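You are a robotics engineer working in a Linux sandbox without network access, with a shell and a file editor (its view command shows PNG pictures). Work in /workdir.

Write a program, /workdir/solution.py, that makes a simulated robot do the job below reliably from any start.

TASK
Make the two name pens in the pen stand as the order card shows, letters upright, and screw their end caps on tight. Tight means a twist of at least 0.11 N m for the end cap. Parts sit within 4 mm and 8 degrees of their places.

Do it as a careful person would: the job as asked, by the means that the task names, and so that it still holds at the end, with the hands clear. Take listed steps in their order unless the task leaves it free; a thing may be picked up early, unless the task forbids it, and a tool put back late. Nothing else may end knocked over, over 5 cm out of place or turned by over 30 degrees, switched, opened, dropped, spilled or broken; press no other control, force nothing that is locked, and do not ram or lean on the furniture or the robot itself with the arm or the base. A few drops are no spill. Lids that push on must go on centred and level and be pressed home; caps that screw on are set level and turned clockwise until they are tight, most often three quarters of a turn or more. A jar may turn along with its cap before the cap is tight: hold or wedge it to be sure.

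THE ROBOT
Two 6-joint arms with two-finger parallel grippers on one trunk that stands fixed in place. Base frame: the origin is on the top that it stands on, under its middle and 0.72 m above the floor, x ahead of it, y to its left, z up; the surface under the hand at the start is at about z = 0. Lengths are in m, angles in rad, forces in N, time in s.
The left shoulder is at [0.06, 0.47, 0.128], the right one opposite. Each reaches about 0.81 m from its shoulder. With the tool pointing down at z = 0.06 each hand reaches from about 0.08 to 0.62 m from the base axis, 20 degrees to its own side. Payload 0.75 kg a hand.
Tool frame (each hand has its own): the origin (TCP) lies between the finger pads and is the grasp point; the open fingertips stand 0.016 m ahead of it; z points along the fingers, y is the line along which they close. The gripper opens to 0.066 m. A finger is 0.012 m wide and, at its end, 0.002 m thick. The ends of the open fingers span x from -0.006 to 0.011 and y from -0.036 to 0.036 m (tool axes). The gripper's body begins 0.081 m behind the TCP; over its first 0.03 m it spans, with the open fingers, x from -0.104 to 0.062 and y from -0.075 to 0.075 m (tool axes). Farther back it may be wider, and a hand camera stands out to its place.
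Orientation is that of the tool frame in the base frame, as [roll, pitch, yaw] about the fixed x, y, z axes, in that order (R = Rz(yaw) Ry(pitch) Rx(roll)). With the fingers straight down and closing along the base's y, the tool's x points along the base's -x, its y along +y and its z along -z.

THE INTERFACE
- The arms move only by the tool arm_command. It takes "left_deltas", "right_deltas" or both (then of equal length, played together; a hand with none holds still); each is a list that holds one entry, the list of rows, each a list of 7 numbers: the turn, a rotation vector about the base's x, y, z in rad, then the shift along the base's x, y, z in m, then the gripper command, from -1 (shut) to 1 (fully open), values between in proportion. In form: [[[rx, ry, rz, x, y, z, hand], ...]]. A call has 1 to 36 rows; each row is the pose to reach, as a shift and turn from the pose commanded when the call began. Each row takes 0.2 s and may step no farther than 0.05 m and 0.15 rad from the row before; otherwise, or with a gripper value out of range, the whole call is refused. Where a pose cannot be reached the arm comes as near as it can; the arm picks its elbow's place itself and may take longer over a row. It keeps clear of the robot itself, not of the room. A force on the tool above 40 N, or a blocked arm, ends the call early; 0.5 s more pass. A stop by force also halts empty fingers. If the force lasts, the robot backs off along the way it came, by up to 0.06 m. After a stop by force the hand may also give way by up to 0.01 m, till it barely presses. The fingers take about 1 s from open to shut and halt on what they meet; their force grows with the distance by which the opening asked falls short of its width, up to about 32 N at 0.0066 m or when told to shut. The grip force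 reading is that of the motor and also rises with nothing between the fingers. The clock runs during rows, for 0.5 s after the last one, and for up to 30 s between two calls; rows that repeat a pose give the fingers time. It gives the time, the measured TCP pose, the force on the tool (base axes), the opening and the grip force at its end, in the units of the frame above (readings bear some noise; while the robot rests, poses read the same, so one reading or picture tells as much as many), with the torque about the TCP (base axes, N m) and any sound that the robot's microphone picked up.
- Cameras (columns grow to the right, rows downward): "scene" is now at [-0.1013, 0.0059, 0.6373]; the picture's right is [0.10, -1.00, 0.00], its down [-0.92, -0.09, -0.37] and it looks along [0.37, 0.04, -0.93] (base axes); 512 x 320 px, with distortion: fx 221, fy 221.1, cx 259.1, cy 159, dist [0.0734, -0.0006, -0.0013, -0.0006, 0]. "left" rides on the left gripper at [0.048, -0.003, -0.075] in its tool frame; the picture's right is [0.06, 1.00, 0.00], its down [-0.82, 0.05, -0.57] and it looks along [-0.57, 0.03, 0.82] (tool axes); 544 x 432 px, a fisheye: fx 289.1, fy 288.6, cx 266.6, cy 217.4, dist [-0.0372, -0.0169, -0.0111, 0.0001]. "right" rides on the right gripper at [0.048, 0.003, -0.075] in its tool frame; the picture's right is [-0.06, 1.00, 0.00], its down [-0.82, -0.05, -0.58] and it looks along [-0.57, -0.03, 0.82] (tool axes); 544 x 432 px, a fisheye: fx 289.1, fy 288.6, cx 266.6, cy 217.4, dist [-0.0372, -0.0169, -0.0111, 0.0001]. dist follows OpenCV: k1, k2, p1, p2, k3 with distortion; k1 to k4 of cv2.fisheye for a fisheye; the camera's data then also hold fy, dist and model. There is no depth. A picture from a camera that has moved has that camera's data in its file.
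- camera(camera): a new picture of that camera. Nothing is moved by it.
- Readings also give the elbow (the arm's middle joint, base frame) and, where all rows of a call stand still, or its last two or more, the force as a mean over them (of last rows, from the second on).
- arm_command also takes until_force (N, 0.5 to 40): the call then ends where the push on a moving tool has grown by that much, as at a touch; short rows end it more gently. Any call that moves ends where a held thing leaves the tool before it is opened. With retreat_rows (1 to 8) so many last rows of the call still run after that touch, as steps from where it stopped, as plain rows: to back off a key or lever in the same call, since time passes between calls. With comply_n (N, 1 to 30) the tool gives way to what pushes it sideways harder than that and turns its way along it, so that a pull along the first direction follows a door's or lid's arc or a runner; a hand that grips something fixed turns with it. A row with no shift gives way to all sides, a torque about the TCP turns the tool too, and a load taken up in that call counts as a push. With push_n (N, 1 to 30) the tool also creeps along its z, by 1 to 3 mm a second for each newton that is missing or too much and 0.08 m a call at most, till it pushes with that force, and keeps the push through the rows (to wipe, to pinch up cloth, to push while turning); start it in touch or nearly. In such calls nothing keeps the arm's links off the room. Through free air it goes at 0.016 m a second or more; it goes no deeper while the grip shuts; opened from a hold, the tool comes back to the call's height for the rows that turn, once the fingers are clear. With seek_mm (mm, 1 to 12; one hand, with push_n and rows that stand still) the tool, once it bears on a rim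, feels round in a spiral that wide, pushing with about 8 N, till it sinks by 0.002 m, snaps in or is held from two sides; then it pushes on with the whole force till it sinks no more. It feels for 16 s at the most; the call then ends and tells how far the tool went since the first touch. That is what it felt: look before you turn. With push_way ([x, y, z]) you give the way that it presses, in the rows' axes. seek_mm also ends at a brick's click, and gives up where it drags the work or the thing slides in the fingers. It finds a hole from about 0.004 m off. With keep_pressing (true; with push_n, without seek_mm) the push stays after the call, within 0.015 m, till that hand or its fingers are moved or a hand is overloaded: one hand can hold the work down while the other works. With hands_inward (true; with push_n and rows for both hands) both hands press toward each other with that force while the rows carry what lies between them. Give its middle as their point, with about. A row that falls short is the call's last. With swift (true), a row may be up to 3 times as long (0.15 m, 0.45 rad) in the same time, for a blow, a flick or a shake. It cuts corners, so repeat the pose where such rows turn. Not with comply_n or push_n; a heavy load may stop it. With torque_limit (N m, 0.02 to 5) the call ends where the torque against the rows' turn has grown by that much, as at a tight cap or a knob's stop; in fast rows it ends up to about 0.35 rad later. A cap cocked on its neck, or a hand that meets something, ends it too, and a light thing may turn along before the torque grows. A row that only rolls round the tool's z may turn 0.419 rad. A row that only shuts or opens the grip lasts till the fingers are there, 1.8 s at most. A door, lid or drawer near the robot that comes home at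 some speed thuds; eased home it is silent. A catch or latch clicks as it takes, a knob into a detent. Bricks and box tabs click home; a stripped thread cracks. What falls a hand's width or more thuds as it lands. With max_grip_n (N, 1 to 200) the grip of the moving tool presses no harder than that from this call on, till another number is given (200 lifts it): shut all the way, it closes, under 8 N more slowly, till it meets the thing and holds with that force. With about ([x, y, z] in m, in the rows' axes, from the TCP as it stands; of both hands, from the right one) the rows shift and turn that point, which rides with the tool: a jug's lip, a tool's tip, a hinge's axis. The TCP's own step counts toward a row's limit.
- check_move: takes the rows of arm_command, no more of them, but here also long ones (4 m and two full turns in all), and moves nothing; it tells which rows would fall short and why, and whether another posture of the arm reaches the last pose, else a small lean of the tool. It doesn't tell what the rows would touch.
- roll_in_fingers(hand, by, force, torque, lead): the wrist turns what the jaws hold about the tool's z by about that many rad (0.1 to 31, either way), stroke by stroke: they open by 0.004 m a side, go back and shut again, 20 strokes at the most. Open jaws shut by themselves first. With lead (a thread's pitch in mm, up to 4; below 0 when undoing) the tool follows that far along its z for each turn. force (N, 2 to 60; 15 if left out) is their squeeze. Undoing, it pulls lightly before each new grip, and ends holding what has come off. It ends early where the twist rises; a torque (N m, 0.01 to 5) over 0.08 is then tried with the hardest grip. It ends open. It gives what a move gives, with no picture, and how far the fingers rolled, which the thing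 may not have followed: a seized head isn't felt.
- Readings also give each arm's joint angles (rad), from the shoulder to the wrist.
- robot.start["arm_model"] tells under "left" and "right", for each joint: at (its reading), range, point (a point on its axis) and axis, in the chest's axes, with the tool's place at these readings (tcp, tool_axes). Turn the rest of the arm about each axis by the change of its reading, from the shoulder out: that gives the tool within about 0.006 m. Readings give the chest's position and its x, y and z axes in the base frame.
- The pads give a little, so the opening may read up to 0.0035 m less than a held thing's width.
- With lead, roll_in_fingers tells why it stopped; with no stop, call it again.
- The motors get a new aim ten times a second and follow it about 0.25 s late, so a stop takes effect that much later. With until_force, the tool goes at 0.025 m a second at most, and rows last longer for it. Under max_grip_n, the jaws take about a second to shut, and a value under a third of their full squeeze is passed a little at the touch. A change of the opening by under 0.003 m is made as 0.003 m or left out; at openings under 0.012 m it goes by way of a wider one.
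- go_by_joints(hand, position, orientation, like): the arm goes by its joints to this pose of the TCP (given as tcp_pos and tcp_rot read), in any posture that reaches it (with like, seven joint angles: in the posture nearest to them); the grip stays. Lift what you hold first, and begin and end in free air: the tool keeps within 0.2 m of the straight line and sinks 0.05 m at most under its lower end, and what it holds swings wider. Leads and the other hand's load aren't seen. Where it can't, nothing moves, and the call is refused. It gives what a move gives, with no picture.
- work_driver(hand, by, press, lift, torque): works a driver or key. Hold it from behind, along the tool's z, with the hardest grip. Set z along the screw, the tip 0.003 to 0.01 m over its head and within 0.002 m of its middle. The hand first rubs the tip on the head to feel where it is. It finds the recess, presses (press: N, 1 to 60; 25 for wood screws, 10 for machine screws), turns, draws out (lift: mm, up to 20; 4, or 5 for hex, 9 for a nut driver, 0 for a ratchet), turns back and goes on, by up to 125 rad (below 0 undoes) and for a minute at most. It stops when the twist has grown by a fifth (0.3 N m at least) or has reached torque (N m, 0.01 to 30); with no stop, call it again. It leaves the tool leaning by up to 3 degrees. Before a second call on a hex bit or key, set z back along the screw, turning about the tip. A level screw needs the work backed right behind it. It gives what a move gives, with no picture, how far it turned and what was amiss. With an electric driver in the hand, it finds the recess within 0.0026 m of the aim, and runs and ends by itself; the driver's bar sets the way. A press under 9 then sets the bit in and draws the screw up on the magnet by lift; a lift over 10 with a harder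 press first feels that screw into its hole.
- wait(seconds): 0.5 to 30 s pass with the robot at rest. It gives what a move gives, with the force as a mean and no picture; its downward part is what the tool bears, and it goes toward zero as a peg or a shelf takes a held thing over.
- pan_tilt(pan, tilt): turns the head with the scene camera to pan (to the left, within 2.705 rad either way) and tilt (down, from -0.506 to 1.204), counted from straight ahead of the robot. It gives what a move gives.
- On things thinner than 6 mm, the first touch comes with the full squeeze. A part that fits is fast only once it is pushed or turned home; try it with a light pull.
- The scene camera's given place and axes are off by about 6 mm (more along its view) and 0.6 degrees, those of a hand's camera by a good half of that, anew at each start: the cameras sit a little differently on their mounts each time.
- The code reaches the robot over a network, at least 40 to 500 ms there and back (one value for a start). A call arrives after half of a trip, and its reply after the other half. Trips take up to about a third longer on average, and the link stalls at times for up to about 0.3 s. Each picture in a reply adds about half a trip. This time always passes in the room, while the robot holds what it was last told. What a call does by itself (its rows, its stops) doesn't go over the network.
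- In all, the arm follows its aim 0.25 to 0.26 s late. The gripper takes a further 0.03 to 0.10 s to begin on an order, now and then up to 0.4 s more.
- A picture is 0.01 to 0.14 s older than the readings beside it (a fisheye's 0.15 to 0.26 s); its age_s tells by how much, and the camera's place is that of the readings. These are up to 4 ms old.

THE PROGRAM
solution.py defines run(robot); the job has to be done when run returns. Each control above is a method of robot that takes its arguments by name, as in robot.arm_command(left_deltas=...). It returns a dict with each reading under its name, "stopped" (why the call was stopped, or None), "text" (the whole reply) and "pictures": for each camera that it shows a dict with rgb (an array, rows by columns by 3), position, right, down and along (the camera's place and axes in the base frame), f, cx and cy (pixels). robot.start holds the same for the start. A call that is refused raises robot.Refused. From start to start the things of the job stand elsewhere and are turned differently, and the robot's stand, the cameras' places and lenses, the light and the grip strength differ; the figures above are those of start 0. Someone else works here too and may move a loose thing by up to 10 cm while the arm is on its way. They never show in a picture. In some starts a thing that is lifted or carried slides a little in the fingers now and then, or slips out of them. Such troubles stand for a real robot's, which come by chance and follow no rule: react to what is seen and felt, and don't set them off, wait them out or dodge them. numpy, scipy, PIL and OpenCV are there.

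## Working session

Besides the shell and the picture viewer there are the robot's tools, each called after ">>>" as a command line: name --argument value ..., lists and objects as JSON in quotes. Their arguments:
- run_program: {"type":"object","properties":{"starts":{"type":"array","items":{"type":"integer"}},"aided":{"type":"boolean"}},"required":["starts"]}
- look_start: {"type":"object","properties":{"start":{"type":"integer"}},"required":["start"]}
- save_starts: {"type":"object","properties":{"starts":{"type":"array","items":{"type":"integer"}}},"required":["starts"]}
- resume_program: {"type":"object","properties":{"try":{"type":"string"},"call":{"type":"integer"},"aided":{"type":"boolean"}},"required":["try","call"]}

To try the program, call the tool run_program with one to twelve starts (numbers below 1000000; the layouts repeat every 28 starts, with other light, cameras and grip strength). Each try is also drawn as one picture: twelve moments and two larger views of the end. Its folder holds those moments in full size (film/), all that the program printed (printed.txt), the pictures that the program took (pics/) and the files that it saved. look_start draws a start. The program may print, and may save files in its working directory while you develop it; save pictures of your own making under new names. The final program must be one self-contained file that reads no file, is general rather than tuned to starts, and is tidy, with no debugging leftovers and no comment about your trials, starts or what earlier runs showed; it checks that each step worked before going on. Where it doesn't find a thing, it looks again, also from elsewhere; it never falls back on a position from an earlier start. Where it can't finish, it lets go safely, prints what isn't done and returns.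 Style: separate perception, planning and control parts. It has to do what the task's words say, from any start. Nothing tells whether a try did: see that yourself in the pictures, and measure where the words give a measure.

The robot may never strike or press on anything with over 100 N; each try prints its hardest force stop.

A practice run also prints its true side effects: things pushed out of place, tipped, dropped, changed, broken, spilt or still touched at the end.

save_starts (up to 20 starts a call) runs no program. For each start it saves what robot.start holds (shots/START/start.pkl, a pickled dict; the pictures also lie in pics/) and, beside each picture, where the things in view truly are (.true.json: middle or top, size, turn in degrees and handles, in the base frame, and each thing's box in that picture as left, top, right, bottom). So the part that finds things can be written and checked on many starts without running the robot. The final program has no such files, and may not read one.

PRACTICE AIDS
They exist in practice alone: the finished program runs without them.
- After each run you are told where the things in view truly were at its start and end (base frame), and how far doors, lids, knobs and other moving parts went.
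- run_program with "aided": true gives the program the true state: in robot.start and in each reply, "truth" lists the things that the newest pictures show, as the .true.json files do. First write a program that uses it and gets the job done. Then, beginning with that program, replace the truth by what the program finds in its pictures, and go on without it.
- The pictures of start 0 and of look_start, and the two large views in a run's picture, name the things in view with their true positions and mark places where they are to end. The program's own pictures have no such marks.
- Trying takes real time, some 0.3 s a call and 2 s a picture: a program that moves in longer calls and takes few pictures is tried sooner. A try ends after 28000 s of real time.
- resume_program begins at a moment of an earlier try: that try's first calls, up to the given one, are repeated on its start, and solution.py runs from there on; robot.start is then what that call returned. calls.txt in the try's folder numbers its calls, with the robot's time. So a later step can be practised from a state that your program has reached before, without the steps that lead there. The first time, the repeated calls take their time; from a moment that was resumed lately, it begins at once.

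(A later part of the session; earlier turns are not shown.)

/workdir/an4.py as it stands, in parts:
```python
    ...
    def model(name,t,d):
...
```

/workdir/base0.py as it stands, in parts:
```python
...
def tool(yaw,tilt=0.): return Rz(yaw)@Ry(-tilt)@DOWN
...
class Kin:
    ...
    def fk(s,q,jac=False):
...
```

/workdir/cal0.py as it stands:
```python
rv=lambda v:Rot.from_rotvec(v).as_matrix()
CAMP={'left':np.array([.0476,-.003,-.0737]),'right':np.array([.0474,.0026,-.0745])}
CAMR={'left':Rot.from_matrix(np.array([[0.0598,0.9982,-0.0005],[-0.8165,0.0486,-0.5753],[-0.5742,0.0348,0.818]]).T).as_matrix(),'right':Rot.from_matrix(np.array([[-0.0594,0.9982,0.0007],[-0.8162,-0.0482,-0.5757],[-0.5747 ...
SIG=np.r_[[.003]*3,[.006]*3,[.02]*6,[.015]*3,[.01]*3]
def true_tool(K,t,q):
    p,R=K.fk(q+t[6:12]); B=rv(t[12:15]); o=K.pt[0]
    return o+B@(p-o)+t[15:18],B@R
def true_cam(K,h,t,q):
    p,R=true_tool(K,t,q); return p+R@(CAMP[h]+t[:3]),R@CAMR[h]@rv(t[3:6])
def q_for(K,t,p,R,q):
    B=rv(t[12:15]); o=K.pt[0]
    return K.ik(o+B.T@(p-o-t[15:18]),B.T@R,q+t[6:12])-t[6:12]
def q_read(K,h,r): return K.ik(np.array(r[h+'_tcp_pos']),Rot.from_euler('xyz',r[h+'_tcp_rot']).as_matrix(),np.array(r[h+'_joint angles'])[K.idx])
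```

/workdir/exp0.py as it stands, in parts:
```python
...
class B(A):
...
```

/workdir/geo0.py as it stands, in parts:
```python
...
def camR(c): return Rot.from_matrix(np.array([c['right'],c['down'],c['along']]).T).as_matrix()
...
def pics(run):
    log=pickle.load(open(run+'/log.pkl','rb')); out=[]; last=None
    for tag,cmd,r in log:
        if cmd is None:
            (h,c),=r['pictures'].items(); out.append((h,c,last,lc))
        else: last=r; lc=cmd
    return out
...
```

```bash
cd /workdir && cat exp0.py exp1.py geo0.py mont.py && tail -60 solution.py && ls runs
```

```text
TC=pickle.load(open('/workdir/T2.pkl','rb'))
def short(r):
    return ' | '.join(l for l in r['text'].split('\n') if not l.startswith(('left_','right_','chest','head','t:')) and 'joints allow' not in l)
class B(A):
    def __init__(s,robot):
        A.__init__(s,robot); st=pickle.load(open('/workdir/shots/2/start.pkl','rb'))
        s.K={h:Kin(st['arm_model'][h],np.array(st['chest position'])) for h in('left','right')}
        for h in s.K: s.g[h]=1. if s.last[h+'_grip_force']<3 else -1.
    def q(s,h): return q_read(s.K[h],h,s.last)
    def tp(s,h): return true_tool(s.K[h],TC[h],s.q(h))
    def send(s,h,p,R,g=None,step=.03,hold=0,tag='',**kw):
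        p0,R0=s.cmd[h]
        if g is not None: s.g[h]=g
        w=Rot.from_matrix(R@R0.T).as_rotvec(); d=p-p0
        n=int(max(1,np.ceil(np.linalg.norm(d)/step),np.ceil(np.linalg.norm(w)/.14)))
        rows=[[*map(float,w*(i+1)/n),*map(float,d*(i+1)/n),s.g[h]] for i in range(n)]
        rows+=[rows[-1]]*hold
        rep=s.r.arm_command(**{h+'_deltas':[rows]},**kw); s.cmd[h]=(p,R); s.last=rep
        if rep['stopped'] or 'push_n' in kw: s.cmd[h]=s.pose(h)
        return s.rec(rep,tag)
    def go(s,h,p,R=None,tol=None,tries=6,**kw):
        p=np.array(p,float)
        if R is None: R=s.goal[h][1]
        s.goal=getattr(s,'goal',{}); s.goal[h]=(p,R)
        qt=q_for(s.K[h],TC[h],p,R,s.q(h)); qc=qt.copy()
        rep=s.send(h,*s.K[h].fk(qc),**kw); es=[]
        for i in range(tries+1):
            e=s.tp(h)[0]-p; es.append((e*1e3).round(1).tolist())
            if tol is None or np.linalg.norm(e)<tol or i==tries: break
            qc+=(qt-s.q(h))*.8; s.send(h,*s.K[h].fk(qc))
        print(kw.get('tag',''),h,p,es,'deg',np.degrees(Rot.from_matrix(s.tp(h)[1]@R.T).as_rotvec()).round(1),s.info(h),short(rep))
    def info(s,h): r=s.last; return 'F %s w %s gf %s t %s'%(r[h+'_contact_force'],r[h+'_grip_width'],r[h+'_grip_force'],r['t'])
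    def grip(s,h,g,**kw):
        r=s.send(h,*s.cmd[h],g=g,**kw); print('grip',g,s.tp(h)[0],s.info(h),short(r))
    def az(s,h,p): d=np.array(p)[:2]-s.K[h].pt[0][:2]; return np.arctan2(d[1],d[0])
def show(r,names):
    for t in r.get('truth',[]):
        if any(n in t['name'] for n in names): print('   ',t['name'],t['centre'],t['yaw'],t['tilt'],t['foot_top_z'])
HT=np.array([.2694,.0454,.0428]);HP=np.array([.2691,-.0448,.0429]);Z=np.array([0,0,1.])
def gbj(a,h,p,R,like=None):
    q=q_for(a.K[h],TC[h],np.array(p,float),R,a.q(h) if like is None else np.array(like,float)); P,Q=a.K[h].fk(q)
    r=a.r.go_by_joints(hand=h,position=P.tolist(),orientation=Rot.from_matrix(Q).as_euler('xyz').tolist(),like=np.insert(q,2,0).tolist()); a.cmd[h]=(P,Q); a.rec(r,'gbj')
    print('gbj',h,q.round(2),((a.q(h)-q)*1e3).round(),a.info(h),short(r))
def camR(c): return Rot.from_matrix(np.array([c['right'],c['down'],c['along']]).T).as_matrix()
def proj(c,X,p=None,R=None):
    if p is None: p=np.array(c['position']);R=camR(c)
    v=(np.atleast_2d(X)-p)@R; k=c['dist']
    if c['model']=='fisheye':
        r=np.hypot(v[:,0],v[:,1]); th=np.arctan2(r,v[:,2]); t2=np.minimum(th,1.15)**2
        d=th*(1+t2*(k[0]+t2*(k[1]+t2*(k[2]+t2*k[3]))))/np.maximum(r,1e-12); x=v[:,0]*d;y=v[:,1]*d
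    else:
        a=v[:,0]/v[:,2];b=v[:,1]/v[:,2];r2=a*a+b*b;s=1+r2*(k[0]+r2*(k[1]+r2*k[4]))
        x=a*s+2*k[2]*a*b+k[3]*(r2+2*a*a);y=b*s+k[2]*(r2+2*b*b)+2*k[3]*a*b
    return np.c_[c['cx']+c['f']*x,c['cy']+c['fy']*y]
def cam(a,h):
    c=a.pic(h); c['p'],c['R']=true_cam(a.K[h],h,TC[h],a.q(h)); return c
def side(c,X,w=.02,z=(-.02,.02),res=.0002):
    d=X-c['p']; e=np.array([d[1],-d[0],0]); e/=np.linalg.norm(e)
    us=np.arange(-w,w+res/2,res); zs=np.arange(z[1],z[0],-res); U,V=np.meshgrid(us,zs); P=X+U[...,None]*e+V[...,None]*Z
    uv=proj(c,P.reshape(-1,3),c['p'],c['R']).reshape(*U.shape,2).astype(np.float32)
    return cv2.remap(c['rgb'],uv[...,0],uv[...,1],cv2.INTER_CUBIC).astype(np.float32),us,zs,e
def barrel(c,X,name):
    im,us,zs,e=side(c,X,z=(0,.08)); cv2.imwrite(name+'.png',im[...,::-1].clip(0,255))
    m=(im[...,1]>1.5*im[...,0])&(im[...,2]>1.3*im[...,0])&(im[...,1]>25); w=m.sum(1)*.0002; ok=(w>.0095)&(w<.015)
    u=(m*us).sum(1)[ok]/m.sum(1)[ok]; z=zs[ok]; k=np.polyfit(z,u,1); return e,np.polyval(k,z.min()),k[0],z.min()
def fine(a,h,pt,goal,tol=.0003,tries=14):
    K=a.K[h]; qc=K.ik(*a.cmd[h],a.q(h)); es=[]
    for i in range(tries):
        p,R=a.tp(h); x=p+R@pt; e=(goal-x)[:2]; es.append((e*1e3).round(1).tolist())
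        if np.linalg.norm(e)<tol: break
        _,_,J=K.fk(a.q(h),True); J=(J[:3]+np.cross(J[3:].T,R@pt).T)[:2]
        W=np.array([0,0,0,1,1,1.]) if np.linalg.norm(e)<.003 else np.array([1,0,0,1,1,1.])
        dq=W*(J.T@np.linalg.solve((J*W)@J.T,e)); qc+=dq*.9; a.send(h,*K.fk(qc))
    print('fine',es,'z %.4f'%x[2]); return x
def shoulder(a,h,dz,n=4,**kw):
    K=a.K[h]; qc=K.ik(*a.cmd[h],a.q(h)); J=K.fk(qc,True)[2]; qc[1]+=dz/J[2,1]; return a.send(h,*K.fk(qc),step=abs(dz)/n*1.1,**kw)
from base0 import *
import json
from scipy.optimize import least_squares
def camR(c): return Rot.from_matrix(np.array([c['right'],c['down'],c['along']]).T).as_matrix()
def proj(c,X,p=None,R=None):
    if p is None: p=np.array(c['position']);R=camR(c)
    v=(np.atleast_2d(X)-p)@R; k=c['dist']
    if c['model']=='fisheye':
        r=np.hypot(v[:,0],v[:,1]); th=np.arctan2(r,v[:,2]); t2=np.minimum(th,1.15)**2
        d=th*(1+t2*(k[0]+t2*(k[1]+t2*(k[2]+t2*k[3]))))/np.maximum(r,1e-12); x=v[:,0]*d;y=v[:,1]*d
    else:
        a=v[:,0]/v[:,2];b=v[:,1]/v[:,2];r2=a*a+b*b;s=1+r2*(k[0]+r2*(k[1]+r2*k[4]))
        x=a*s+2*k[2]*a*b+k[3]*(r2+2*a*a);y=b*s+k[2]*(r2+2*b*b)+2*k[3]*a*b
    return np.c_[c['cx']+c['f']*x,c['cy']+c['fy']*y]
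def truth(s):
    seen={}
    for c in ['scene','left','right']:
        for t in json.load(open(f'shots/{s%28}/pics/000_{c}.true.json'))['things']: seen[(t['name'],tuple(t['centre']))]=t
    return list(seen.values())
def pics(run):
    log=pickle.load(open(run+'/log.pkl','rb')); out=[]; last=None
    for tag,cmd,r in log:
        if cmd is None:
            (h,c),=r['pictures'].items(); out.append((h,c,last,lc))
        else: last=r; lc=cmd
    return out
def topview(c,p,R,z=0,x=(-.05,.55),y=(-.45,.45),res=.001):
    xs=np.arange(x[1],x[0],-res);ys=np.arange(y[1],y[0],-res);X,Y=np.meshgrid(xs,ys,indexing='ij')
    uv=proj(c,np.c_[X.ravel(),Y.ravel(),np.full(X.size,z)],p,R).reshape(*X.shape,2).astype(np.float32)
    return cv2.remap(c['rgb'],uv[...,0],uv[...,1],cv2.INTER_LINEAR)
import sys,cv2,numpy as np,glob,os
# usage: mont.py out cols scale files...
def mont(out,files,cols=3,scale=1.,crop=None,flip=True):
    ims=[]
    for f in files:
        im=cv2.imread(f)
        hand=im.shape[:2]==(432,544)
        if hand and flip: im=im[::-1,::-1]
        if crop is not None and hand: im=im[crop[1]:crop[3],crop[0]:crop[2]]
        im=cv2.resize(np.ascontiguousarray(im),None,fx=scale,fy=scale,interpolation=cv2.INTER_CUBIC if scale>=1 else cv2.INTER_AREA)
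        cv2.putText(im,os.path.basename(f)[:-4],(3,14),0,.5,(0,255,255),1); ims.append(im)
    H=max(i.shape[0] for i in ims);W=max(i.shape[1] for i in ims)
    rows=(len(ims)+cols-1)//cols
    o=np.zeros((rows*H,cols*W,3),np.uint8)
    for k,im in enumerate(ims): o[k//cols*H:k//cols*H+im.shape[0],k%cols*W:k%cols*W+im.shape[1]]=im
    cv2.imwrite(out,o)
if __name__=='__main__':
    a=sys.argv[1:]; crop=None
    if a[0].startswith('c='): crop=[int(x) for x in a[0][2:].split(',')]; a=a[1:]
    mont('v/'+a[0]+'.png',a[3:],int(a[1]),float(a[2]),crop)
            e=s.tp(h)[0]-p; es.append((e*1e3).round(1).tolist())
            if tol is None or np.linalg.norm(e)<tol or i==tries: break
            qc+=(qt-s.q(h))*.8; s.send(h,*s.K[h].fk(qc))
        print(kw.get('tag',''),h,p,es,'deg',np.degrees(Rot.from_matrix(s.tp(h)[1]@R.T).as_rotvec()).round(1),s.info(h),short(rep))
    def info(s,h): r=s.last; return 'F %s w %s gf %s t %s'%(r[h+'_contact_force'],r[h+'_grip_width'],r[h+'_grip_force'],r['t'])
    def grip(s,h,g,**kw):
        r=s.send(h,*s.cmd[h],g=g,**kw); print('grip',g,s.tp(h)[0],s.info(h),short(r))
    def az(s,h,p): d=np.array(p)[:2]-s.K[h].pt[0][:2]; return np.arctan2(d[1],d[0])
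def show(r,names):
    for t in r.get('truth',[]):
        if any(n in t['name'] for n in names): print('   ',t['name'],t['centre'],t['yaw'],t['tilt'],t['foot_top_z'])
HT=np.array([.2694,.0454,.0428]);HP=np.array([.2691,-.0448,.0429]);Z=np.array([0,0,1.])
def gbj(a,h,p,R,like=None):
    q=q_for(a.K[h],TC[h],np.array(p,float),R,a.q(h) if like is None else np.array(like,float)); P,Q=a.K[h].fk(q)
    r=a.r.go_by_joints(hand=h,position=P.tolist(),orientation=Rot.from_matrix(Q).as_euler('xyz').tolist(),like=np.insert(q,2,0).tolist()); a.cmd[h]=(P,Q); a.rec(r,'gbj')
    print('gbj',h,q.round(2),((a.q(h)-q)*1e3).round(),a.info(h),short(r))
def camR(c): return Rot.from_matrix(np.array([c['right'],c['down'],c['along']]).T).as_matrix()
def proj(c,X,p=None,R=None):
    if p is None: p=np.array(c['position']);R=camR(c)
    v=(np.atleast_2d(X)-p)@R; k=c['dist']
    if c['model']=='fisheye':
        r=np.hypot(v[:,0],v[:,1]); th=np.arctan2(r,v[:,2]); t2=np.minimum(th,1.15)**2
        d=th*(1+t2*(k[0]+t2*(k[1]+t2*(k[2]+t2*k[3]))))/np.maximum(r,1e-12); x=v[:,0]*d;y=v[:,1]*d
    else:
        a=v[:,0]/v[:,2];b=v[:,1]/v[:,2];r2=a*a+b*b;s=1+r2*(k[0]+r2*(k[1]+r2*k[4]))
        x=a*s+2*k[2]*a*b+k[3]*(r2+2*a*a);y=b*s+k[2]*(r2+2*b*b)+2*k[3]*a*b
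    return np.c_[c['cx']+c['f']*x,c['cy']+c['fy']*y]
def cam(a,h):
    c=a.pic(h); c['p'],c['R']=true_cam(a.K[h],h,TC[h],a.q(h)); return c
def side(c,X,w=.02,z=(-.02,.02),res=.0002):
    d=X-c['p']; e=np.array([d[1],-d[0],0]); e/=np.linalg.norm(e)
    us=np.arange(-w,w+res/2,res); zs=np.arange(z[1],z[0],-res); U,V=np.meshgrid(us,zs); P=X+U[...,None]*e+V[...,None]*Z
    uv=proj(c,P.reshape(-1,3),c['p'],c['R']).reshape(*U.shape,2).astype(np.float32)
    return cv2.remap(c['rgb'],uv[...,0],uv[...,1],cv2.INTER_CUBIC).astype(np.float32),us,zs,e
def barrel(c,X,name):
    im,us,zs,e=side(c,X,z=(0,.08)); cv2.imwrite(name+'.png',im[...,::-1].clip(0,255))
    m=(im[...,1]>1.5*im[...,0])&(im[...,2]>1.3*im[...,0])&(im[...,1]>25); w=m.sum(1)*.0002; ok=(w>.0095)&(w<.015)
    u=(m*us).sum(1)[ok]/m.sum(1)[ok]; z=zs[ok]; k=np.polyfit(z,u,1); return e,np.polyval(k,z.min()),k[0],z.min()
def fine(a,h,pt,goal,tol=.0003,tries=14):
    K=a.K[h]; qc=K.ik(*a.cmd[h],a.q(h)); es=[]
    for i in range(tries):
        p,R=a.tp(h); x=p+R@pt; e=(goal-x)[:2]; es.append((e*1e3).round(1).tolist())
        if np.linalg.norm(e)<tol: break
        _,_,J=K.fk(a.q(h),True); J=(J[:3]+np.cross(J[3:].T,R@pt).T)[:2]
        W=np.array([0,0,0,1,1,1.]) if np.linalg.norm(e)<.003 else np.array([1,0,0,1,1,1.])
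        dq=W*(J.T@np.linalg.solve((J*W)@J.T,e)); qc+=dq*.9; a.send(h,*K.fk(qc))
    print('fine',es,'z %.4f'%x[2]); return x
def shoulder(a,h,dz,n=4,**kw):
    K=a.K[h]; qc=K.ik(*a.cmd[h],a.q(h)); J=K.fk(qc,True)[2]; qc[1]+=dz/J[2,1]; return a.send(h,*K.fk(qc),step=abs(dz)/n*1.1,**kw)
def run(robot):
    a=B(robot); h='right'
    def chk(p,R,tag):
        p0,R0=a.cmd[h]; w=Rot.from_matrix(R@R0.T).as_rotvec(); d=np.array(p)-p0
        print(tag,robot.check_move(right_deltas=[[[*map(float,w),*map(float,d),-1]]])['text'][:200])
    pl=a.pose('left')[0]; print(pl)
    R=tool(1.18,1.22)
    for p in ([.265,.03,.165],[.25,-.05,.165]):
        try: gbj(a,h,p,R,[1.1,0,2.3,0,-.5,0]); break
        except robot.Refused as e: print(p,e)
    for p in ([.265,.03,.165],[.265,.03,.1],[.24,.06,.1],[.22,.08,.1],[.2,.1,.085],[.2,.1,.15]): chk(p,R,p)
002_start1
004_start0
005_start0
006_start2
007_start2
008_start2
009_start2
010_start2
011_start2
012_start2
013_start2
```

View /workdir/start0/pics/000_scene.png

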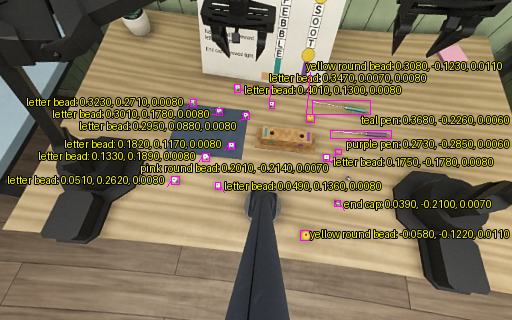

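```bash
cd /workdir && cat runs/013_start2/printed.txt | head -30; cat runs/012_start2/printed.txt | head -40; cat runs/012_start2/calls.txt | head -30; python3 -c "
import pickle
s=pickle.load(open('shots/2/start.pkl','rb'))
print(s['arm_model'])
print(s['text'][:3000])
"; cat shots/2/pics/000_scene.true.json | head -c 3000
```

```text
[0.2028 0.0914 0.0921]
[0.265, 0.03, 0.165] it found no way there; nothing moved
[0.25, -0.05, 0.165] it found no way there; nothing moved
[0.265, 0.03, 0.165] right hand would fall short: row 1 (row 1: the arm can't take that pose from this posture; short by 0.047 m and 0.244 rad; another posture of the arm reaches the last pose)
[0.265, 0.03, 0.1] right hand would fall short: row 1 (row 1: the arm can't take that pose from this posture; short by 0.066 m and 0.332 rad; another posture of the arm reaches the last pose)
[0.24, 0.06, 0.1] right hand would fall short: row 1 (row 1: the arm can't take that pose from this posture; short by 0.074 m and 0.332 rad; another posture of the arm reaches the last pose)
[0.22, 0.08, 0.1] every row is in reach
[0.2, 0.1, 0.085] right hand would fall short: row 1 (row 1: the arm can't take that pose from this posture; short by 0.091 m and 0.367 rad; another posture of the arm reaches the last pose)
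[0.2, 0.1, 0.15] right hand would fall short: row 1 (row 1: the arm can't take that pose from this posture; short by 0.059 m and 0.244 rad; another posture of the arm reaches the last pose)
gbj left [ 1.53  0.05  2.3  -1.43  0.69  2.  ] [ -2.   2.  -3.  12.   2. -12.] F [-0.8, -0.4, 2.6] w 0.0659 gf 0.0 t 9.5 
gbj right [ 0.76  0.12  1.98 -0.22  1.34 -0.71] [ 2. 24. -1.  6.  2. -1.] F [4.1, 4.5, -0.8] w 0.0659 gf 0.0 t 11.4 
 right [ 0.302  -0.2904  0.0482] [[-0.4, 0.5, -1.9], [-0.3, 0.2, -2.7], [-1.5, -0.8, -2.1]] deg [-0.4  0.4  0.1] F [-0.8, 0.4, -0.4] w 0.0329 gf 0.1 t 13.7 
 right [ 0.302  -0.2904  0.0182] [[-0.5, 0.1, 0.5]] deg [0.  0.1 0.1] F [1.4, 1.0, 1.6] w 0.0329 gf 0.0 t 15.1 
grip -1 [ 0.3014 -0.2906  0.0169] F [-1.5, -0.2, 4.3] w 0.0115 gf 33.5 t 16.2 
 right [ 0.3014 -0.2906  0.1369] [[-2.4, -2.1, -10.4]] deg [-1.2  1.2  0.1] F [1.5, 0.9, -3.8] w 0.0115 gf 33.3 t 17.6 
Traceback (most recent call last):
  File "solution.py", line 154, in run
    gbj(a,h,HT+[0,0,.06]-R@bot,R,[1.1,0,2.3,0,-.5,0])
    ~~~^^^^^^^^^^^^^^^^^^^^^^^^^^^^^^^^^^^^^^^^^^^^^^
  File "solution.py", line 106, in gbj
    r=a.r.go_by_joints(hand=h,position=P.tolist(),orientation=Rot.from_matrix(Q).as_euler('xyz').tolist(),like=np.insert(q,2,0).tolist()); a.cmd[h]=(P,Q); a.rec(r,'gbj')
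Refused: it found no way there; nothing moved
1 4.2 s arm_command
2 7.1 s arm_command
3 9.5 s go_by_joints
4 11.4 s go_by_joints
5 12.2 s arm_command
6 12.9 s arm_command
7 13.7 s arm_command
8 15.1 s arm_command
9 16.2 s arm_command
10 17.6 s arm_command
{'left': {'at': [0.90967, 0.2988, 0.0, 1.17635, 0.0014, 1.68337, 0.90303], 'range': [[-3.05433, 3.05433], [-1.81514, 1.22173], [0.0, 0.0], [0.03491, 3.10669], [-3.05433, 3.05433], [-1.8326, 2.19911], [-3.05433, 3.05433]], 'point': [[0.06, 0.47, -0.048], [0.06, 0.47, 0.0], [0.06, 0.47, 0.0], [0.1492, 0.3554, 0.2692], [0.2714, 0.1982, 0.2883], [0.3325, 0.1197, 0.2979], [0.3313, 0.121, 0.1931]], 'axis': [[0.0, 0.0, -1.0], [0.7893, 0.614, 0.0], [0.0, 0.0, 0.0], [0.7893, 0.614, 0.0], [-0.6112, 0.7857, -0.0955], [0.7894, 0.6139, -0.0013], [0.0114, -0.0125, 0.9999]], 'slides': [False, False, False, False, False, False, False], 'tcp': [0.3303, 0.1222, 0.0982], 'tool_axes': [[-0.9999, 0.006, 0.0107], [0.0061, 0.9999, 0.0125], [-0.0106, 0.0125, -0.9999]]}, 'right': {'at': [0.88733, 0.16982, 0.0, 1.35717, 0.0007, 1.63101, 0.88226], 'range': [[-3.05433, 3.05433], [-1.81514, 1.22173], [0.0, 0.0], [0.03491, 3.10669], [-3.05433, 3.05433], [-1.8326, 2.19911], [-3.05433, 3.05433]], 'point': [[0.06, -0.47, -0.048], [0.06, -0.47, 0.0], [0.06, -0.47, 0.0], [0.1291, -0.3852, 0.2856], [0.2553, -0.2302, 0.2944], [0.3183, -0.1528, 0.2988], [0.3172, -0.1541, 0.194]], 'axis': [[0.0, 0.0, 1.0], [-0.7754, 0.6315, 0.0], [0.0, 0.0, 0.0], [-0.7754, 0.6315, 0.0], [0.6309, 0.7747, 0.0437], [-0.7754, 0.6314, 0.0006], [-0.0108, -0.0123, -0.9999]], 'slides': [False, False, False, False, False, False, False], 'tcp': [0.3163, -0.1552, 0.099], 'tool_axes': [[-0.9999, -0.0043, 0.0101], [-0.0045, 0.9999, -0.0123], [-0.01, -0.0123, -0.9999]]}}
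t: 0.0
left_tcp_pos: [0.3302, 0.1222, 0.2263]
left_tcp_rot: [3.129, -0.011, 3.134]
left_contact_force: [-0.1, 0.0, 0.2]
left_torque: [-0.01, 0.01, 0.03]
left_grip_width: 0.0659
left_grip_force: 0.1
left_joint angles: [0.909, 0.298, 0.0, 1.176, 0.002, 1.682, 0.902]
left_elbow: [0.1491, 0.3551, 0.397]
right_tcp_pos: [0.316, -0.1553, 0.227]
right_tcp_rot: [-3.129, -0.01, -3.138]
right_contact_force: [0.3, 0.1, -0.5]
right_torque: [0.01, -0.01, -0.01]
right_grip_width: 0.0659
right_grip_force: 0.1
right_joint angles: [0.887, 0.169, 0.0, 1.358, 0.0, 1.63, 0.881]
right_elbow: [0.1289, -0.385, 0.4141]
chest position: [0.0002, -0.0, 0.1281]
chest axes: [[1.0, -0.0002, 0.0], [0.0002, 1.0, 0.0], [0.0, 0.0, 1.0]]
head pan, tilt: [0.11, 1.107]
{"time_s": 0.0, "things": [{"name": "teal pen", "centre": [0.302, -0.265, 0.006], "size": [0.013, 0.011, 0.19], "yaw": 180.0, "tilt": 90, "foot_top_z": [-0.003, 0.014], "box": [337, 142, 408, 150]}, {"name": "letter bead", "centre": [0.365, 0.041, 0.008], "size": [0.015, 0.015, 0.015], "yaw": 6.0, "tilt": 0, "foot_top_z": [0.0, 0.015], "box": [264, 114, 269, 121]}, {"name": "letter bead", "centre": [0.287, 0.193, 0.008], "size": [0.015, 0.015, 0.015], "yaw": -123.0, "tilt": 0, "foot_top_z": [0.0, 0.015], "box": [207, 130, 215, 138]}, {"name": "letter bead", "centre": [0.274, 0.147, 0.008], "size": [0.015, 0.015, 0.015], "yaw": -139.0, "tilt": 0, "foot_top_z": [0.0, 0.015], "box": [223, 135, 230, 144]}, {"name": "letter bead", "centre": [0.163, 0.142, 0.008], "size": [0.015, 0.015, 0.015], "yaw": 24.0, "tilt": 0, "foot_top_z": [0.0, 0.015], "box": [217, 171, 224, 179]}, {"name": "letter bead", "centre": [0.362, 0.081, 0.008], "size": [0.015, 0.015, 0.015], "yaw": 112.0, "tilt": 0, "foot_top_z": [0.0, 0.015], "box": [250, 114, 256, 121]}, {"name":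 "letter bead", "centre": [0.38, -0.049, 0.008], "size": [0.015, 0.015, 0.015], "yaw": -133.0, "tilt": 0, "foot_top_z": [0.0, 0.015], "box": [293, 112, 300, 120]}, {"name": "pink round bead", "centre": [0.123, -0.031, 0.007], "size": [0.018, 0.018, 0.014], "yaw": 83.0, "tilt": 0, "foot_top_z": [0.0, 0.014], "box": [281, 192, 288, 200]}, {"name": "purple pen", "centre": [0.376, -0.255, 0.006], "size": [0.013, 0.011, 0.19], "yaw": -179.0, "tilt": 90, "foot_top_z": [-0.003, 0.014], "box": [333, 120, 400, 128]}, {"name": "yellow round bead", "centre": [0.435, 0.027, 0.011], "size": [0.026, 0.026, 0.022], "yaw": 15.0, "tilt": 0, "foot_top_z": [0.0, 0.022], "box": [269, 94, 277, 103]}, {"name": "letter bead", "centre": [0.336, 0.289, 0.008], "size": [0.015, 0.015, 0.015], "yaw": 173.0, "tilt": 0, "foot_top_z": [0.0, 0.015], "box": [180, 114, 187, 121]}, {"name": "letter bead", "centre": [0.108, 0.288, 0.008], "size": [0.015, 0.015, 0.015], "yaw": -69.0, "tilt": 0, "foot_top_z": [0.0, 0.015], "box": [157, 185, 165, 193]}, {"name": "letter bead", "centre": [0.405, 0.157, 0.008], "size": [0.015, 0.015, 0.015], "yaw": 41.0, "tilt": 0, "foot_top_z": [0.0, 0.015], "box": [227, 100, 234, 107]}, {"name": "letter bead", "centre": [0.275, -0.134, 0.008], "size": [0.015, 0.015, 0.015], "yaw": -150.0, "tilt": 0, "foot_top_z": [0.0, 0.015], "box": [320, 145, 328, 153]}, {"name": "yellow round bead", "centre": [0.448, -0.118, 0.011], "size": [0.026, 0.026, 0.022], "yaw": 35.0, "tilt": 0, "foot_top_z": [0.0, 0.022], "box": [315, 95, 324, 104]}, {"name": "end cap", "centre": [0.105, -0.269, 0.007], "size": [0.014, 0.014, 0.014], "yaw": 154.0, "tilt": 0, "foot_top_z": [0.0, 0.014], "box": [377, 211, 384, 218]}]}
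```

```bash
cd /workdir && df -h . | tail -1; ls runs/006_start2 runs/006_start2/pics | head -14; cat > /tmp/a.py <<'E'
import sys; sys.path.insert(0,'/workdir')
exec(open('/workdir/base0.py').read()); exec(open('/workdir/cal0.py').read())
st=pickle.load(open('/workdir/shots/2/start.pkl','rb')); print([k for k in st if k not in('text',)])
K={h:Kin(st['arm_model'][h],np.array(st['chest position'])) for h in('left','right')}
log=pickle.load(open('/workdir/runs/006_start2/log.pkl','rb'))
T=2*np.pi/4096
n=0
for tag,cmd,r in log:
    if cmd is None: continue
    h='left'
    q=q_read(K[h],h,r); j=np.array(r[h+'_joint angles'])[K[h].idx]
    n+=1
    if n<8: print((q/T%1).round(2),(j/T%1).round(2),((q-j)*1e3).round(1))
for tag,cmd,r in log:
    if cmd is None:
        c=list(r['pictures'].values())[0]; print({k:v for k,v in c.items() if k!='rgb'}); break
E
python3 /tmp/a.py
```

```text
/dev/vda        252G  1.6G   80G   2% /
runs/006_start2:
calls.txt
film
film.png
log.pkl
pics
pnp.pkl
printed.txt
solution.py

runs/006_start2/pics:
000_left.json
000_left.png
000_right.json
['stopped', 't', 'left_tcp_pos', 'left_tcp_rot', 'left_contact_force', 'left_torque', 'left_grip_width', 'left_grip_force', 'left_joint angles', 'left_elbow', 'right_tcp_pos', 'right_tcp_rot', 'right_contact_force', 'right_torque', 'right_grip_width', 'right_grip_force', 'right_joint angles', 'right_elbow', 'chest position', 'chest axes', 'head pan, tilt', 'pictures', 'arm_model']
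[0.31 0.46 0.34 0.03 0.42 0.25] [0.58 0.27 0.63 0.3  0.8  0.01] [ 1.1  0.3  1.1 -0.4 -0.6  1.9]
[0.8  0.94 0.62 0.53 0.58 0.06] [0.64 0.88 0.62 0.22 0.59 0.43] [ 0.2  0.1  1.5 -1.1 -0.   1. ]
[0.52 0.6  0.35 0.17 0.58 0.31] [0.64 0.88 0.62 0.22 0.59 0.43] [-0.2  1.1  1.1 -0.1  1.5 -0.2]
[0.76 0.52 0.9  0.43 0.36 0.73] [0.62 0.96 0.98 0.88 0.86 0.45] [ 0.2 -0.7  1.4  0.8 -0.8  0.4]
[0.67 0.1  0.55 0.49 0.13 0.61] [0.62 0.66 0.98 0.88 0.86 0.45] [ 0.1  0.7  2.4  0.9 -1.1  0.3]
[0.96 0.78 0.78 0.87 0.49 0.54] [0.07 0.44 0.59 0.52 0.41 0.73] [ 1.4  0.5  0.3  0.5  0.1 -0.3]
[0.19 0.5  0.5  0.8  0.09 0.86] [0.07 0.44 0.24 0.52 0.41 0.73] [ 1.7  0.1  0.4  0.4 -0.5  0.2]
{'position': array([0.2773, 0.115 , 0.1467]), 'right': array([ 0.919 , -0.3915, -0.0454]), 'down': array([-0.1602, -0.476 ,  0.8648]), 'along': array([-0.3601, -0.7875, -0.5002]), 'f': 289.1, 'cx': 266.6, 'cy': 217.4, 'fy': 288.6, 'dist': array([-0.0372, -0.0169, -0.0111,  0.0001]), 'model': 'fisheye', 'age_s': 0.21}
```

```bash
mkdir -p /workdir/src /workdir/old && cd /workdir && mv an?.py dist.py old/ 2>/dev/null; cat > src/10_geometry.py <<'E'
import itertools
from dataclasses import dataclass, field

import cv2
import numpy as np
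from scipy import ndimage
from scipy.optimize import least_squares, linear_sum_assignment
from scipy.spatial.transform import Rotation

# ============================================================================
# Geometry
# ============================================================================

UP = np.array([0.0, 0.0, 1.0])
SIDES = ("left", "right")


def unit(v):
    v = np.asarray(v, float)
    return v / np.linalg.norm(v, axis=-1, keepdims=True)


def wrap(angle, period=2 * np.pi):
    return (angle + period / 2) % period - period / 2


def heading(v):
    return np.arctan2(v[..., 1], v[..., 0])


def level(yaw):
    """The horizontal unit vector with this heading."""
    return np.stack([np.cos(yaw), np.sin(yaw), np.zeros_like(yaw)], -1)


def rotation(vector):
    return Rotation.from_rotvec(np.array(vector, float)).as_matrix()


def rotation_vector(matrix):
    return Rotation.from_matrix(matrix).as_rotvec()


def axis_turn(axis, angle):
    """Rotation matrices about a coordinate axis, for any array of angles."""
    angle = np.asarray(angle, float)
    i, j = (axis + 1) % 3, (axis + 2) % 3
    m = np.zeros(angle.shape + (3, 3))
    m[..., axis, axis] = 1
    m[..., i, i] = m[..., j, j] = np.cos(angle)
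    m[..., j, i] = np.sin(angle)
    m[..., i, j] = -np.sin(angle)
    return m


def tool_frame(yaw, tilt=0.0, twist=0.0):
    """Fingers down, then leant by tilt toward the heading yaw; the camera trails."""
    return axis_turn(2, yaw) @ axis_turn(1, np.pi - np.asarray(tilt)) @ axis_turn(2, twist)


def apply(matrices, vectors):
    return np.einsum("...ij,...j->...i", matrices, vectors)


def transpose(matrices):
    return np.swapaxes(matrices, -1, -2)


class Kinematics:
    """Closed-form model of one arm, with the errors that calibration finds in it.

    Joints: waist, shoulder, elbow, forearm roll, wrist pitch, wrist twist. The
    wrist pitch is kept positive, so that no path crosses the wrist's singularity.
    """

    JOINTS = [0, 1, 3, 4, 5, 6]
    ERROR_SPREAD = np.repeat([0.003, 0.006, 0.02, 0.02, 0.015, 0.01], 3)

    def __init__(self, model, chest):
        at, limits, point, axis = (np.array(model[key])[self.JOINTS] for key in ("at", "range", "point", "axis"))
        upper, fore, hand = point[2] - point[1], point[4] - point[2], np.array(model["tcp"]) - point[4]
        self.signs = np.sign([axis[0, 2], 1, 1, axis[3] @ fore, 1, axis[5] @ hand])
        self.shoulder = point[1] + chest
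        self.upper, self.fore, self.hand = (np.linalg.norm(v) for v in (upper, fore, hand))
        self.crook = np.arctan2(upper @ level(at[0] * self.signs[0]), upper[2]) - at[1]
        self.low, self.high = limits[:, 0] + 0.1, limits[:, 1] - 0.1
        self.low[[2, 4]] = 0.45, 0.3
        self.set_errors(np.zeros(18))

    def set_errors(self, errors):
        """Camera shift and turn, six joint offsets, base turn and shift."""
        self.errors = errors
        self.offsets, self.base_turn, self.base_shift = errors[6:12], rotation(errors[12:15]), errors[15:18]

    def _chain(self, q):
        q = np.asarray(q, float)
        waist = axis_turn(2, q[..., 0])
        elbow = self.upper * (waist @ axis_turn(1, q[..., 1] + self.crook))[..., 2]
        forearm = waist @ axis_turn(1, q[..., 1] + q[..., 2])
        wrist = elbow + self.fore * forearm[..., 2]
        frame = forearm @ axis_turn(2, q[..., 3]) @ axis_turn(1, q[..., 4]) @ axis_turn(2, q[..., 5])
        return elbow, wrist, wrist + self.hand * frame[..., 2], frame

    def read_pose(self, q):
        """The tool's pose as the robot itself reckons it."""
        _, _, tcp, frame = self._chain(q)
        return self.shoulder + tcp, frame

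    def read_joints(self, position, frame):
        """Inverse of read_pose; NaN where the pose is out of reach."""
        wrist = position - self.hand * frame[..., 2] - self.shoulder
        out, up = np.hypot(wrist[..., 0], wrist[..., 1]), wrist[..., 2]
        with np.errstate(invalid="ignore"):
            bend = np.arccos((out ** 2 + up ** 2 - self.upper ** 2 - self.fore ** 2) / (2 * self.upper * self.fore))
        lean = np.arctan2(out, up) - np.arctan2(self.fore * np.sin(bend), self.upper + self.fore * np.cos(bend))
        waist = heading(wrist)
        m = transpose(axis_turn(2, waist) @ axis_turn(1, lean + bend)) @ frame
        return np.stack(np.broadcast_arrays(
            waist, lean - self.crook, bend + self.crook, np.arctan2(m[..., 1, 2], m[..., 0, 2]),
            np.arccos(np.clip(m[..., 2, 2], -1, 1)), np.arctan2(m[..., 2, 1], -m[..., 2, 0])), -1)

    def links(self, q):
        """True elbow, wrist, TCP and tool frame."""
        *points, frame = self._chain(q + self.offsets)
        return *(p @ self.base_turn.T + self.shoulder + self.base_shift for p in points), self.base_turn @ frame

    def pose(self, q):
        return self.links(q)[2:]

    def joints(self, position, frame):
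        """Joint readings at which the tool truly has this pose."""
        position = (position - self.shoulder - self.base_shift) @ self.base_turn + self.shoulder
        return self.read_joints(position, self.base_turn.T @ frame) - self.offsets

    def room(self, q):
        """Angle left to the nearest joint limit; negative if there is none."""
        return np.nan_to_num(np.minimum(q - self.low, self.high - q), nan=-1.0).min(-1)

    def jacobian(self, q, point):
        """Motion of a point that rides with the tool, per joint."""
        position, frame = self.pose(q + 1e-5 * np.vstack([np.zeros(6), np.eye(6)]))
        moved = position + frame @ point
        return (moved[1:] - moved[0]).T / 1e-5
E
cat > /tmp/a.py <<'E'
import sys; sys.path.insert(0,'/workdir')
exec(open('/workdir/base0.py').read()); exec(open('/workdir/cal0.py').read()); exec(open('/workdir/src/10_geometry.py').read())
for s in range(0,28,4):
  st=pickle.load(open(f'/workdir/shots/{s}/start.pkl','rb'))
  for h in SIDES:
    k=Kinematics(st['arm_model'][h],np.array(st['chest position']))
    p=np.array(st[h+'_tcp_pos']);R=Rot.from_euler('xyz',st[h+'_tcp_rot']).as_matrix()
    c=st['pictures'][h]; CR=np.array([c['right'],c['down'],c['along']]).T
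    print(s,h,k.shoulder,np.array([k.upper,k.fore,k.hand,k.crook]),k.signs,((k.read_joints(p,R)*k.signs-np.array(st[h+'_joint angles'])[k.JOINTS])*1e3).round(1),R.T@(c['position']-p),rotation_vector(R.T@CR))
T=pickle.load(open('/workdir/T2.pkl','rb')); print(T)
K=Kin(st['arm_model']['left'],np.array(st['chest position'])); k=Kinematics(st['arm_model']['left'],np.array(st['chest position']))
q=np.array([1.2,.3,1.9,.7,.9,-1]); print(K.fk(q*k.signs)[0]-k.read_pose(q)[0], rotation_vector(K.fk(q*k.signs)[1].T@k.read_pose(q)[1]), k.read_joints(*k.read_pose(q)))
print(tool(.4,.5)-tool_frame(.4,.5))
E
python3 /tmp/a.py
```

```text
0 left [0.06   0.47   0.1282] [0.3059 0.3    0.1997 0.196 ] [-1.  1.  1. -1.  1. -1.] [ 0.6  0.1  0.8 -1.7  0.8  0.7] [ 0.0481 -0.0036 -0.0734] [-0.4877 -0.4627  1.4597]
0 right [ 0.06   -0.47    0.1282] [0.3059 0.3    0.1998 0.1961] [1. 1. 1. 1. 1. 1.] [ 0.8 -1.7  2.1 -0.3 -1.5  2.8] [ 0.0469  0.0027 -0.0748] [-0.4682 -0.4978  1.5753]
4 left [0.0601 0.4699 0.128 ] [0.3059 0.3    0.1997 0.196 ] [-1.  1.  1. -1.  1. -1.] [ 0.3 -1.3  3.  -1.2 -2.8  0.4] [ 0.0474 -0.0021 -0.0734] [-0.4903 -0.4625  1.4615]
4 right [ 0.0601 -0.4701  0.128 ] [0.3059 0.3001 0.1997 0.1957] [1. 1. 1. 1. 1. 1.] [ 0.4 -1.4  0.7 -1.5 -1.9  1.8] [ 0.0495  0.003  -0.0741] [-0.4693 -0.4986  1.5753]
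8 left [0.0599 0.47   0.1279] [0.3059 0.3    0.1997 0.1959] [-1.  1.  1. -1.  1. -1.] [-1.2 -1.   3.1 -0.7 -2.4 -0.1] [ 0.0484 -0.0021 -0.0731] [-0.4908 -0.46    1.4617]
8 right [ 0.0599 -0.47    0.1279] [0.3059 0.3    0.1997 0.196 ] [1. 1. 1. 1. 1. 1.] [ 0.5  1.  -1.1 -0.6 -0.3  0.7] [ 0.0492  0.0021 -0.0747] [-0.4702 -0.4975  1.5759]
12 left [0.0601 0.4699 0.128 ] [0.3059 0.3    0.1998 0.196 ] [-1.  1.  1. -1.  1. -1.] [ 0.6 -1.9  0.8 -0.  -2.1 -0. ] [ 0.0471 -0.0032 -0.0734] [-0.4914 -0.4599  1.4574]
12 right [ 0.0601 -0.4701  0.128 ] [0.3059 0.3    0.1997 0.1958] [1. 1. 1. 1. 1. 1.] [-0.2 -1.5  2.6 -0.9 -2.4  1.8] [ 0.0472  0.0036 -0.0746] [-0.4698 -0.497   1.5719]
16 left [0.0599 0.47   0.128 ] [0.3058 0.3    0.1997 0.1958] [-1.  1.  1. -1.  1. -1.] [-0.6  1.4 -1.6 -2.6 -1.   0.6] [ 0.0483 -0.0034 -0.0738] [-0.4888 -0.4613  1.4575]
16 right [ 0.0599 -0.47    0.128 ] [0.3059 0.3    0.1997 0.1958] [1. 1. 1. 1. 1. 1.] [-1.3  1.3 -1.5 -0.6 -0.5  0.3] [ 0.0477  0.0024 -0.0743] [-0.4689 -0.4982  1.5732]
20 left [0.0597 0.4699 0.1283] [0.3059 0.3    0.1997 0.1958] [-1.  1.  1. -1.  1. -1.] [-0.6 -0.8  0.6  0.1 -0.9 -1.2] [ 0.0477 -0.0025 -0.0733] [-0.4913 -0.4622  1.461 ]
20 right [ 0.0597 -0.4701  0.1283] [0.3059 0.3    0.1997 0.1959] [1. 1. 1. 1. 1. 1.] [ 1.4  0.4  1.7 -0.7 -2.8  1.7] [ 0.0486  0.0032 -0.0746] [-0.4683 -0.4987  1.5765]
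24 left [0.06   0.4699 0.1279] [0.3059 0.3    0.1997 0.1961] [-1.  1.  1. -1.  1. -1.] [ 0.3  0.  -1.1 -1.1  2.2  1.4] [ 0.048  -0.0023 -0.0733] [-0.489  -0.4607  1.4608]
24 right [ 0.06   -0.4701  0.1279] [0.3059 0.3    0.1997 0.1958] [1. 1. 1. 1. 1. 1.] [-0.4  0.5 -1.4 -0.3  0.6  0.1] [ 0.0489  0.0032 -0.0746] [-0.4695 -0.4978  1.5768]
{'left': array([-0.0023,  0.0007, -0.0037,  0.0058,  0.0014, -0.0011, -0.0095,  0.005 ,  0.0104,  0.046 , -0.0248,  0.0332, -0.0084, -0.0189,  0.0051, -0.0024,  0.0034, -0.0046]), 'right': array([-0.0024, -0.0006,  0.0035, -0.0034,  0.003 ,  0.0009,  0.0014, -0.0031, -0.005 , -0.0242, -0.038 , -0.0112, -0.0109, -0.0155,  0.0008, -0.0133,  0.0016, -0.0046])}
[-0.0001  0.     -0.    ] [0.     0.0006 0.0009] [ 1.2  0.3  1.9  0.7  0.9 -1. ]
[[ 0.  0. -0.]
 [ 0. -0. -0.]
 [ 0.  0.  0.]]
```

```bash
cd /workdir && cat > /tmp/a.py <<'E'
import sys; sys.path.insert(0,'/workdir')
from geo0 import *
exec(open('/workdir/src/10_geometry.py').read())
st=pickle.load(open('shots/2/start.pkl','rb'))
K={h:Kinematics(st['arm_model'][h],np.array(st['chest position'])) for h in SIDES}
P=pics('runs/006_start2')
for H in SIDES:
  A=[];B=[];C=[]
  for h,c,r,lc in P+[(H,st['pictures'][H],st,None)]:
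    if h!=H: continue
    p=np.array(r[h+'_tcp_pos']);R=Rot.from_euler('xyz',r[h+'_tcp_rot']).as_matrix(); CR=camR(c)
    p2,R2=K[h].read_pose(np.array(r[h+'_joint angles'])[K[h].JOINTS]*K[h].signs)
    A.append(np.r_[R.T@(c['position']-p),rotation_vector(R.T@CR)]*1e3)
    B.append(np.r_[R2.T@(c['position']-p2),rotation_vector(R2.T@CR)]*1e3)
    C.append(np.r_[p-p2,rotation_vector(R@R2.T)]*1e3)
  for X in (A,B,C): X=np.array(X); print(H,X[:-1].mean(0).round(2),X[:-1].std(0).round(2),'start',X[-1].round(2))
E
python3 /tmp/a.py
```

```text
left [  47.65   -2.98  -73.72 -490.67 -461.4  1459.78] [0.38 0.31 0.18 0.47 0.86 0.74] start [  47.58   -3.63  -73.63 -491.26 -461.96 1458.05]
left [  47.74   -3.15  -73.58 -491.64 -462.16 1458.92] [0.41 0.3  0.3  1.07 1.21 1.02] start [  48.05   -3.7   -73.24 -492.82 -459.9  1459.31]
left [-0.11 -0.06 -0.08 -0.64 -0.55  0.62] [0.27 0.25 0.34 1.23 1.19 0.81] start [-0.51  0.1  -0.4   2.53  0.49 -0.46]
right [  47.47    2.56  -74.49 -469.12 -498.88 1573.74] [0.31 0.35 0.19 0.79 0.74 0.64] start [  46.93    3.23  -74.68 -469.84 -498.19 1573.56]
right [  47.5     2.73  -74.49 -469.5  -499.47 1574.66] [0.26 0.39 0.16 1.16 0.72 1.15] start [  47.44    3.56  -74.56 -468.7  -499.26 1575.63]
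right [-0.13  0.09  0.03  0.48 -0.18 -0.92] [0.23 0.26 0.25 1.   0.94 1.08] start [-0.53  0.17 -0.12 -0.71  0.19 -2.34]
```

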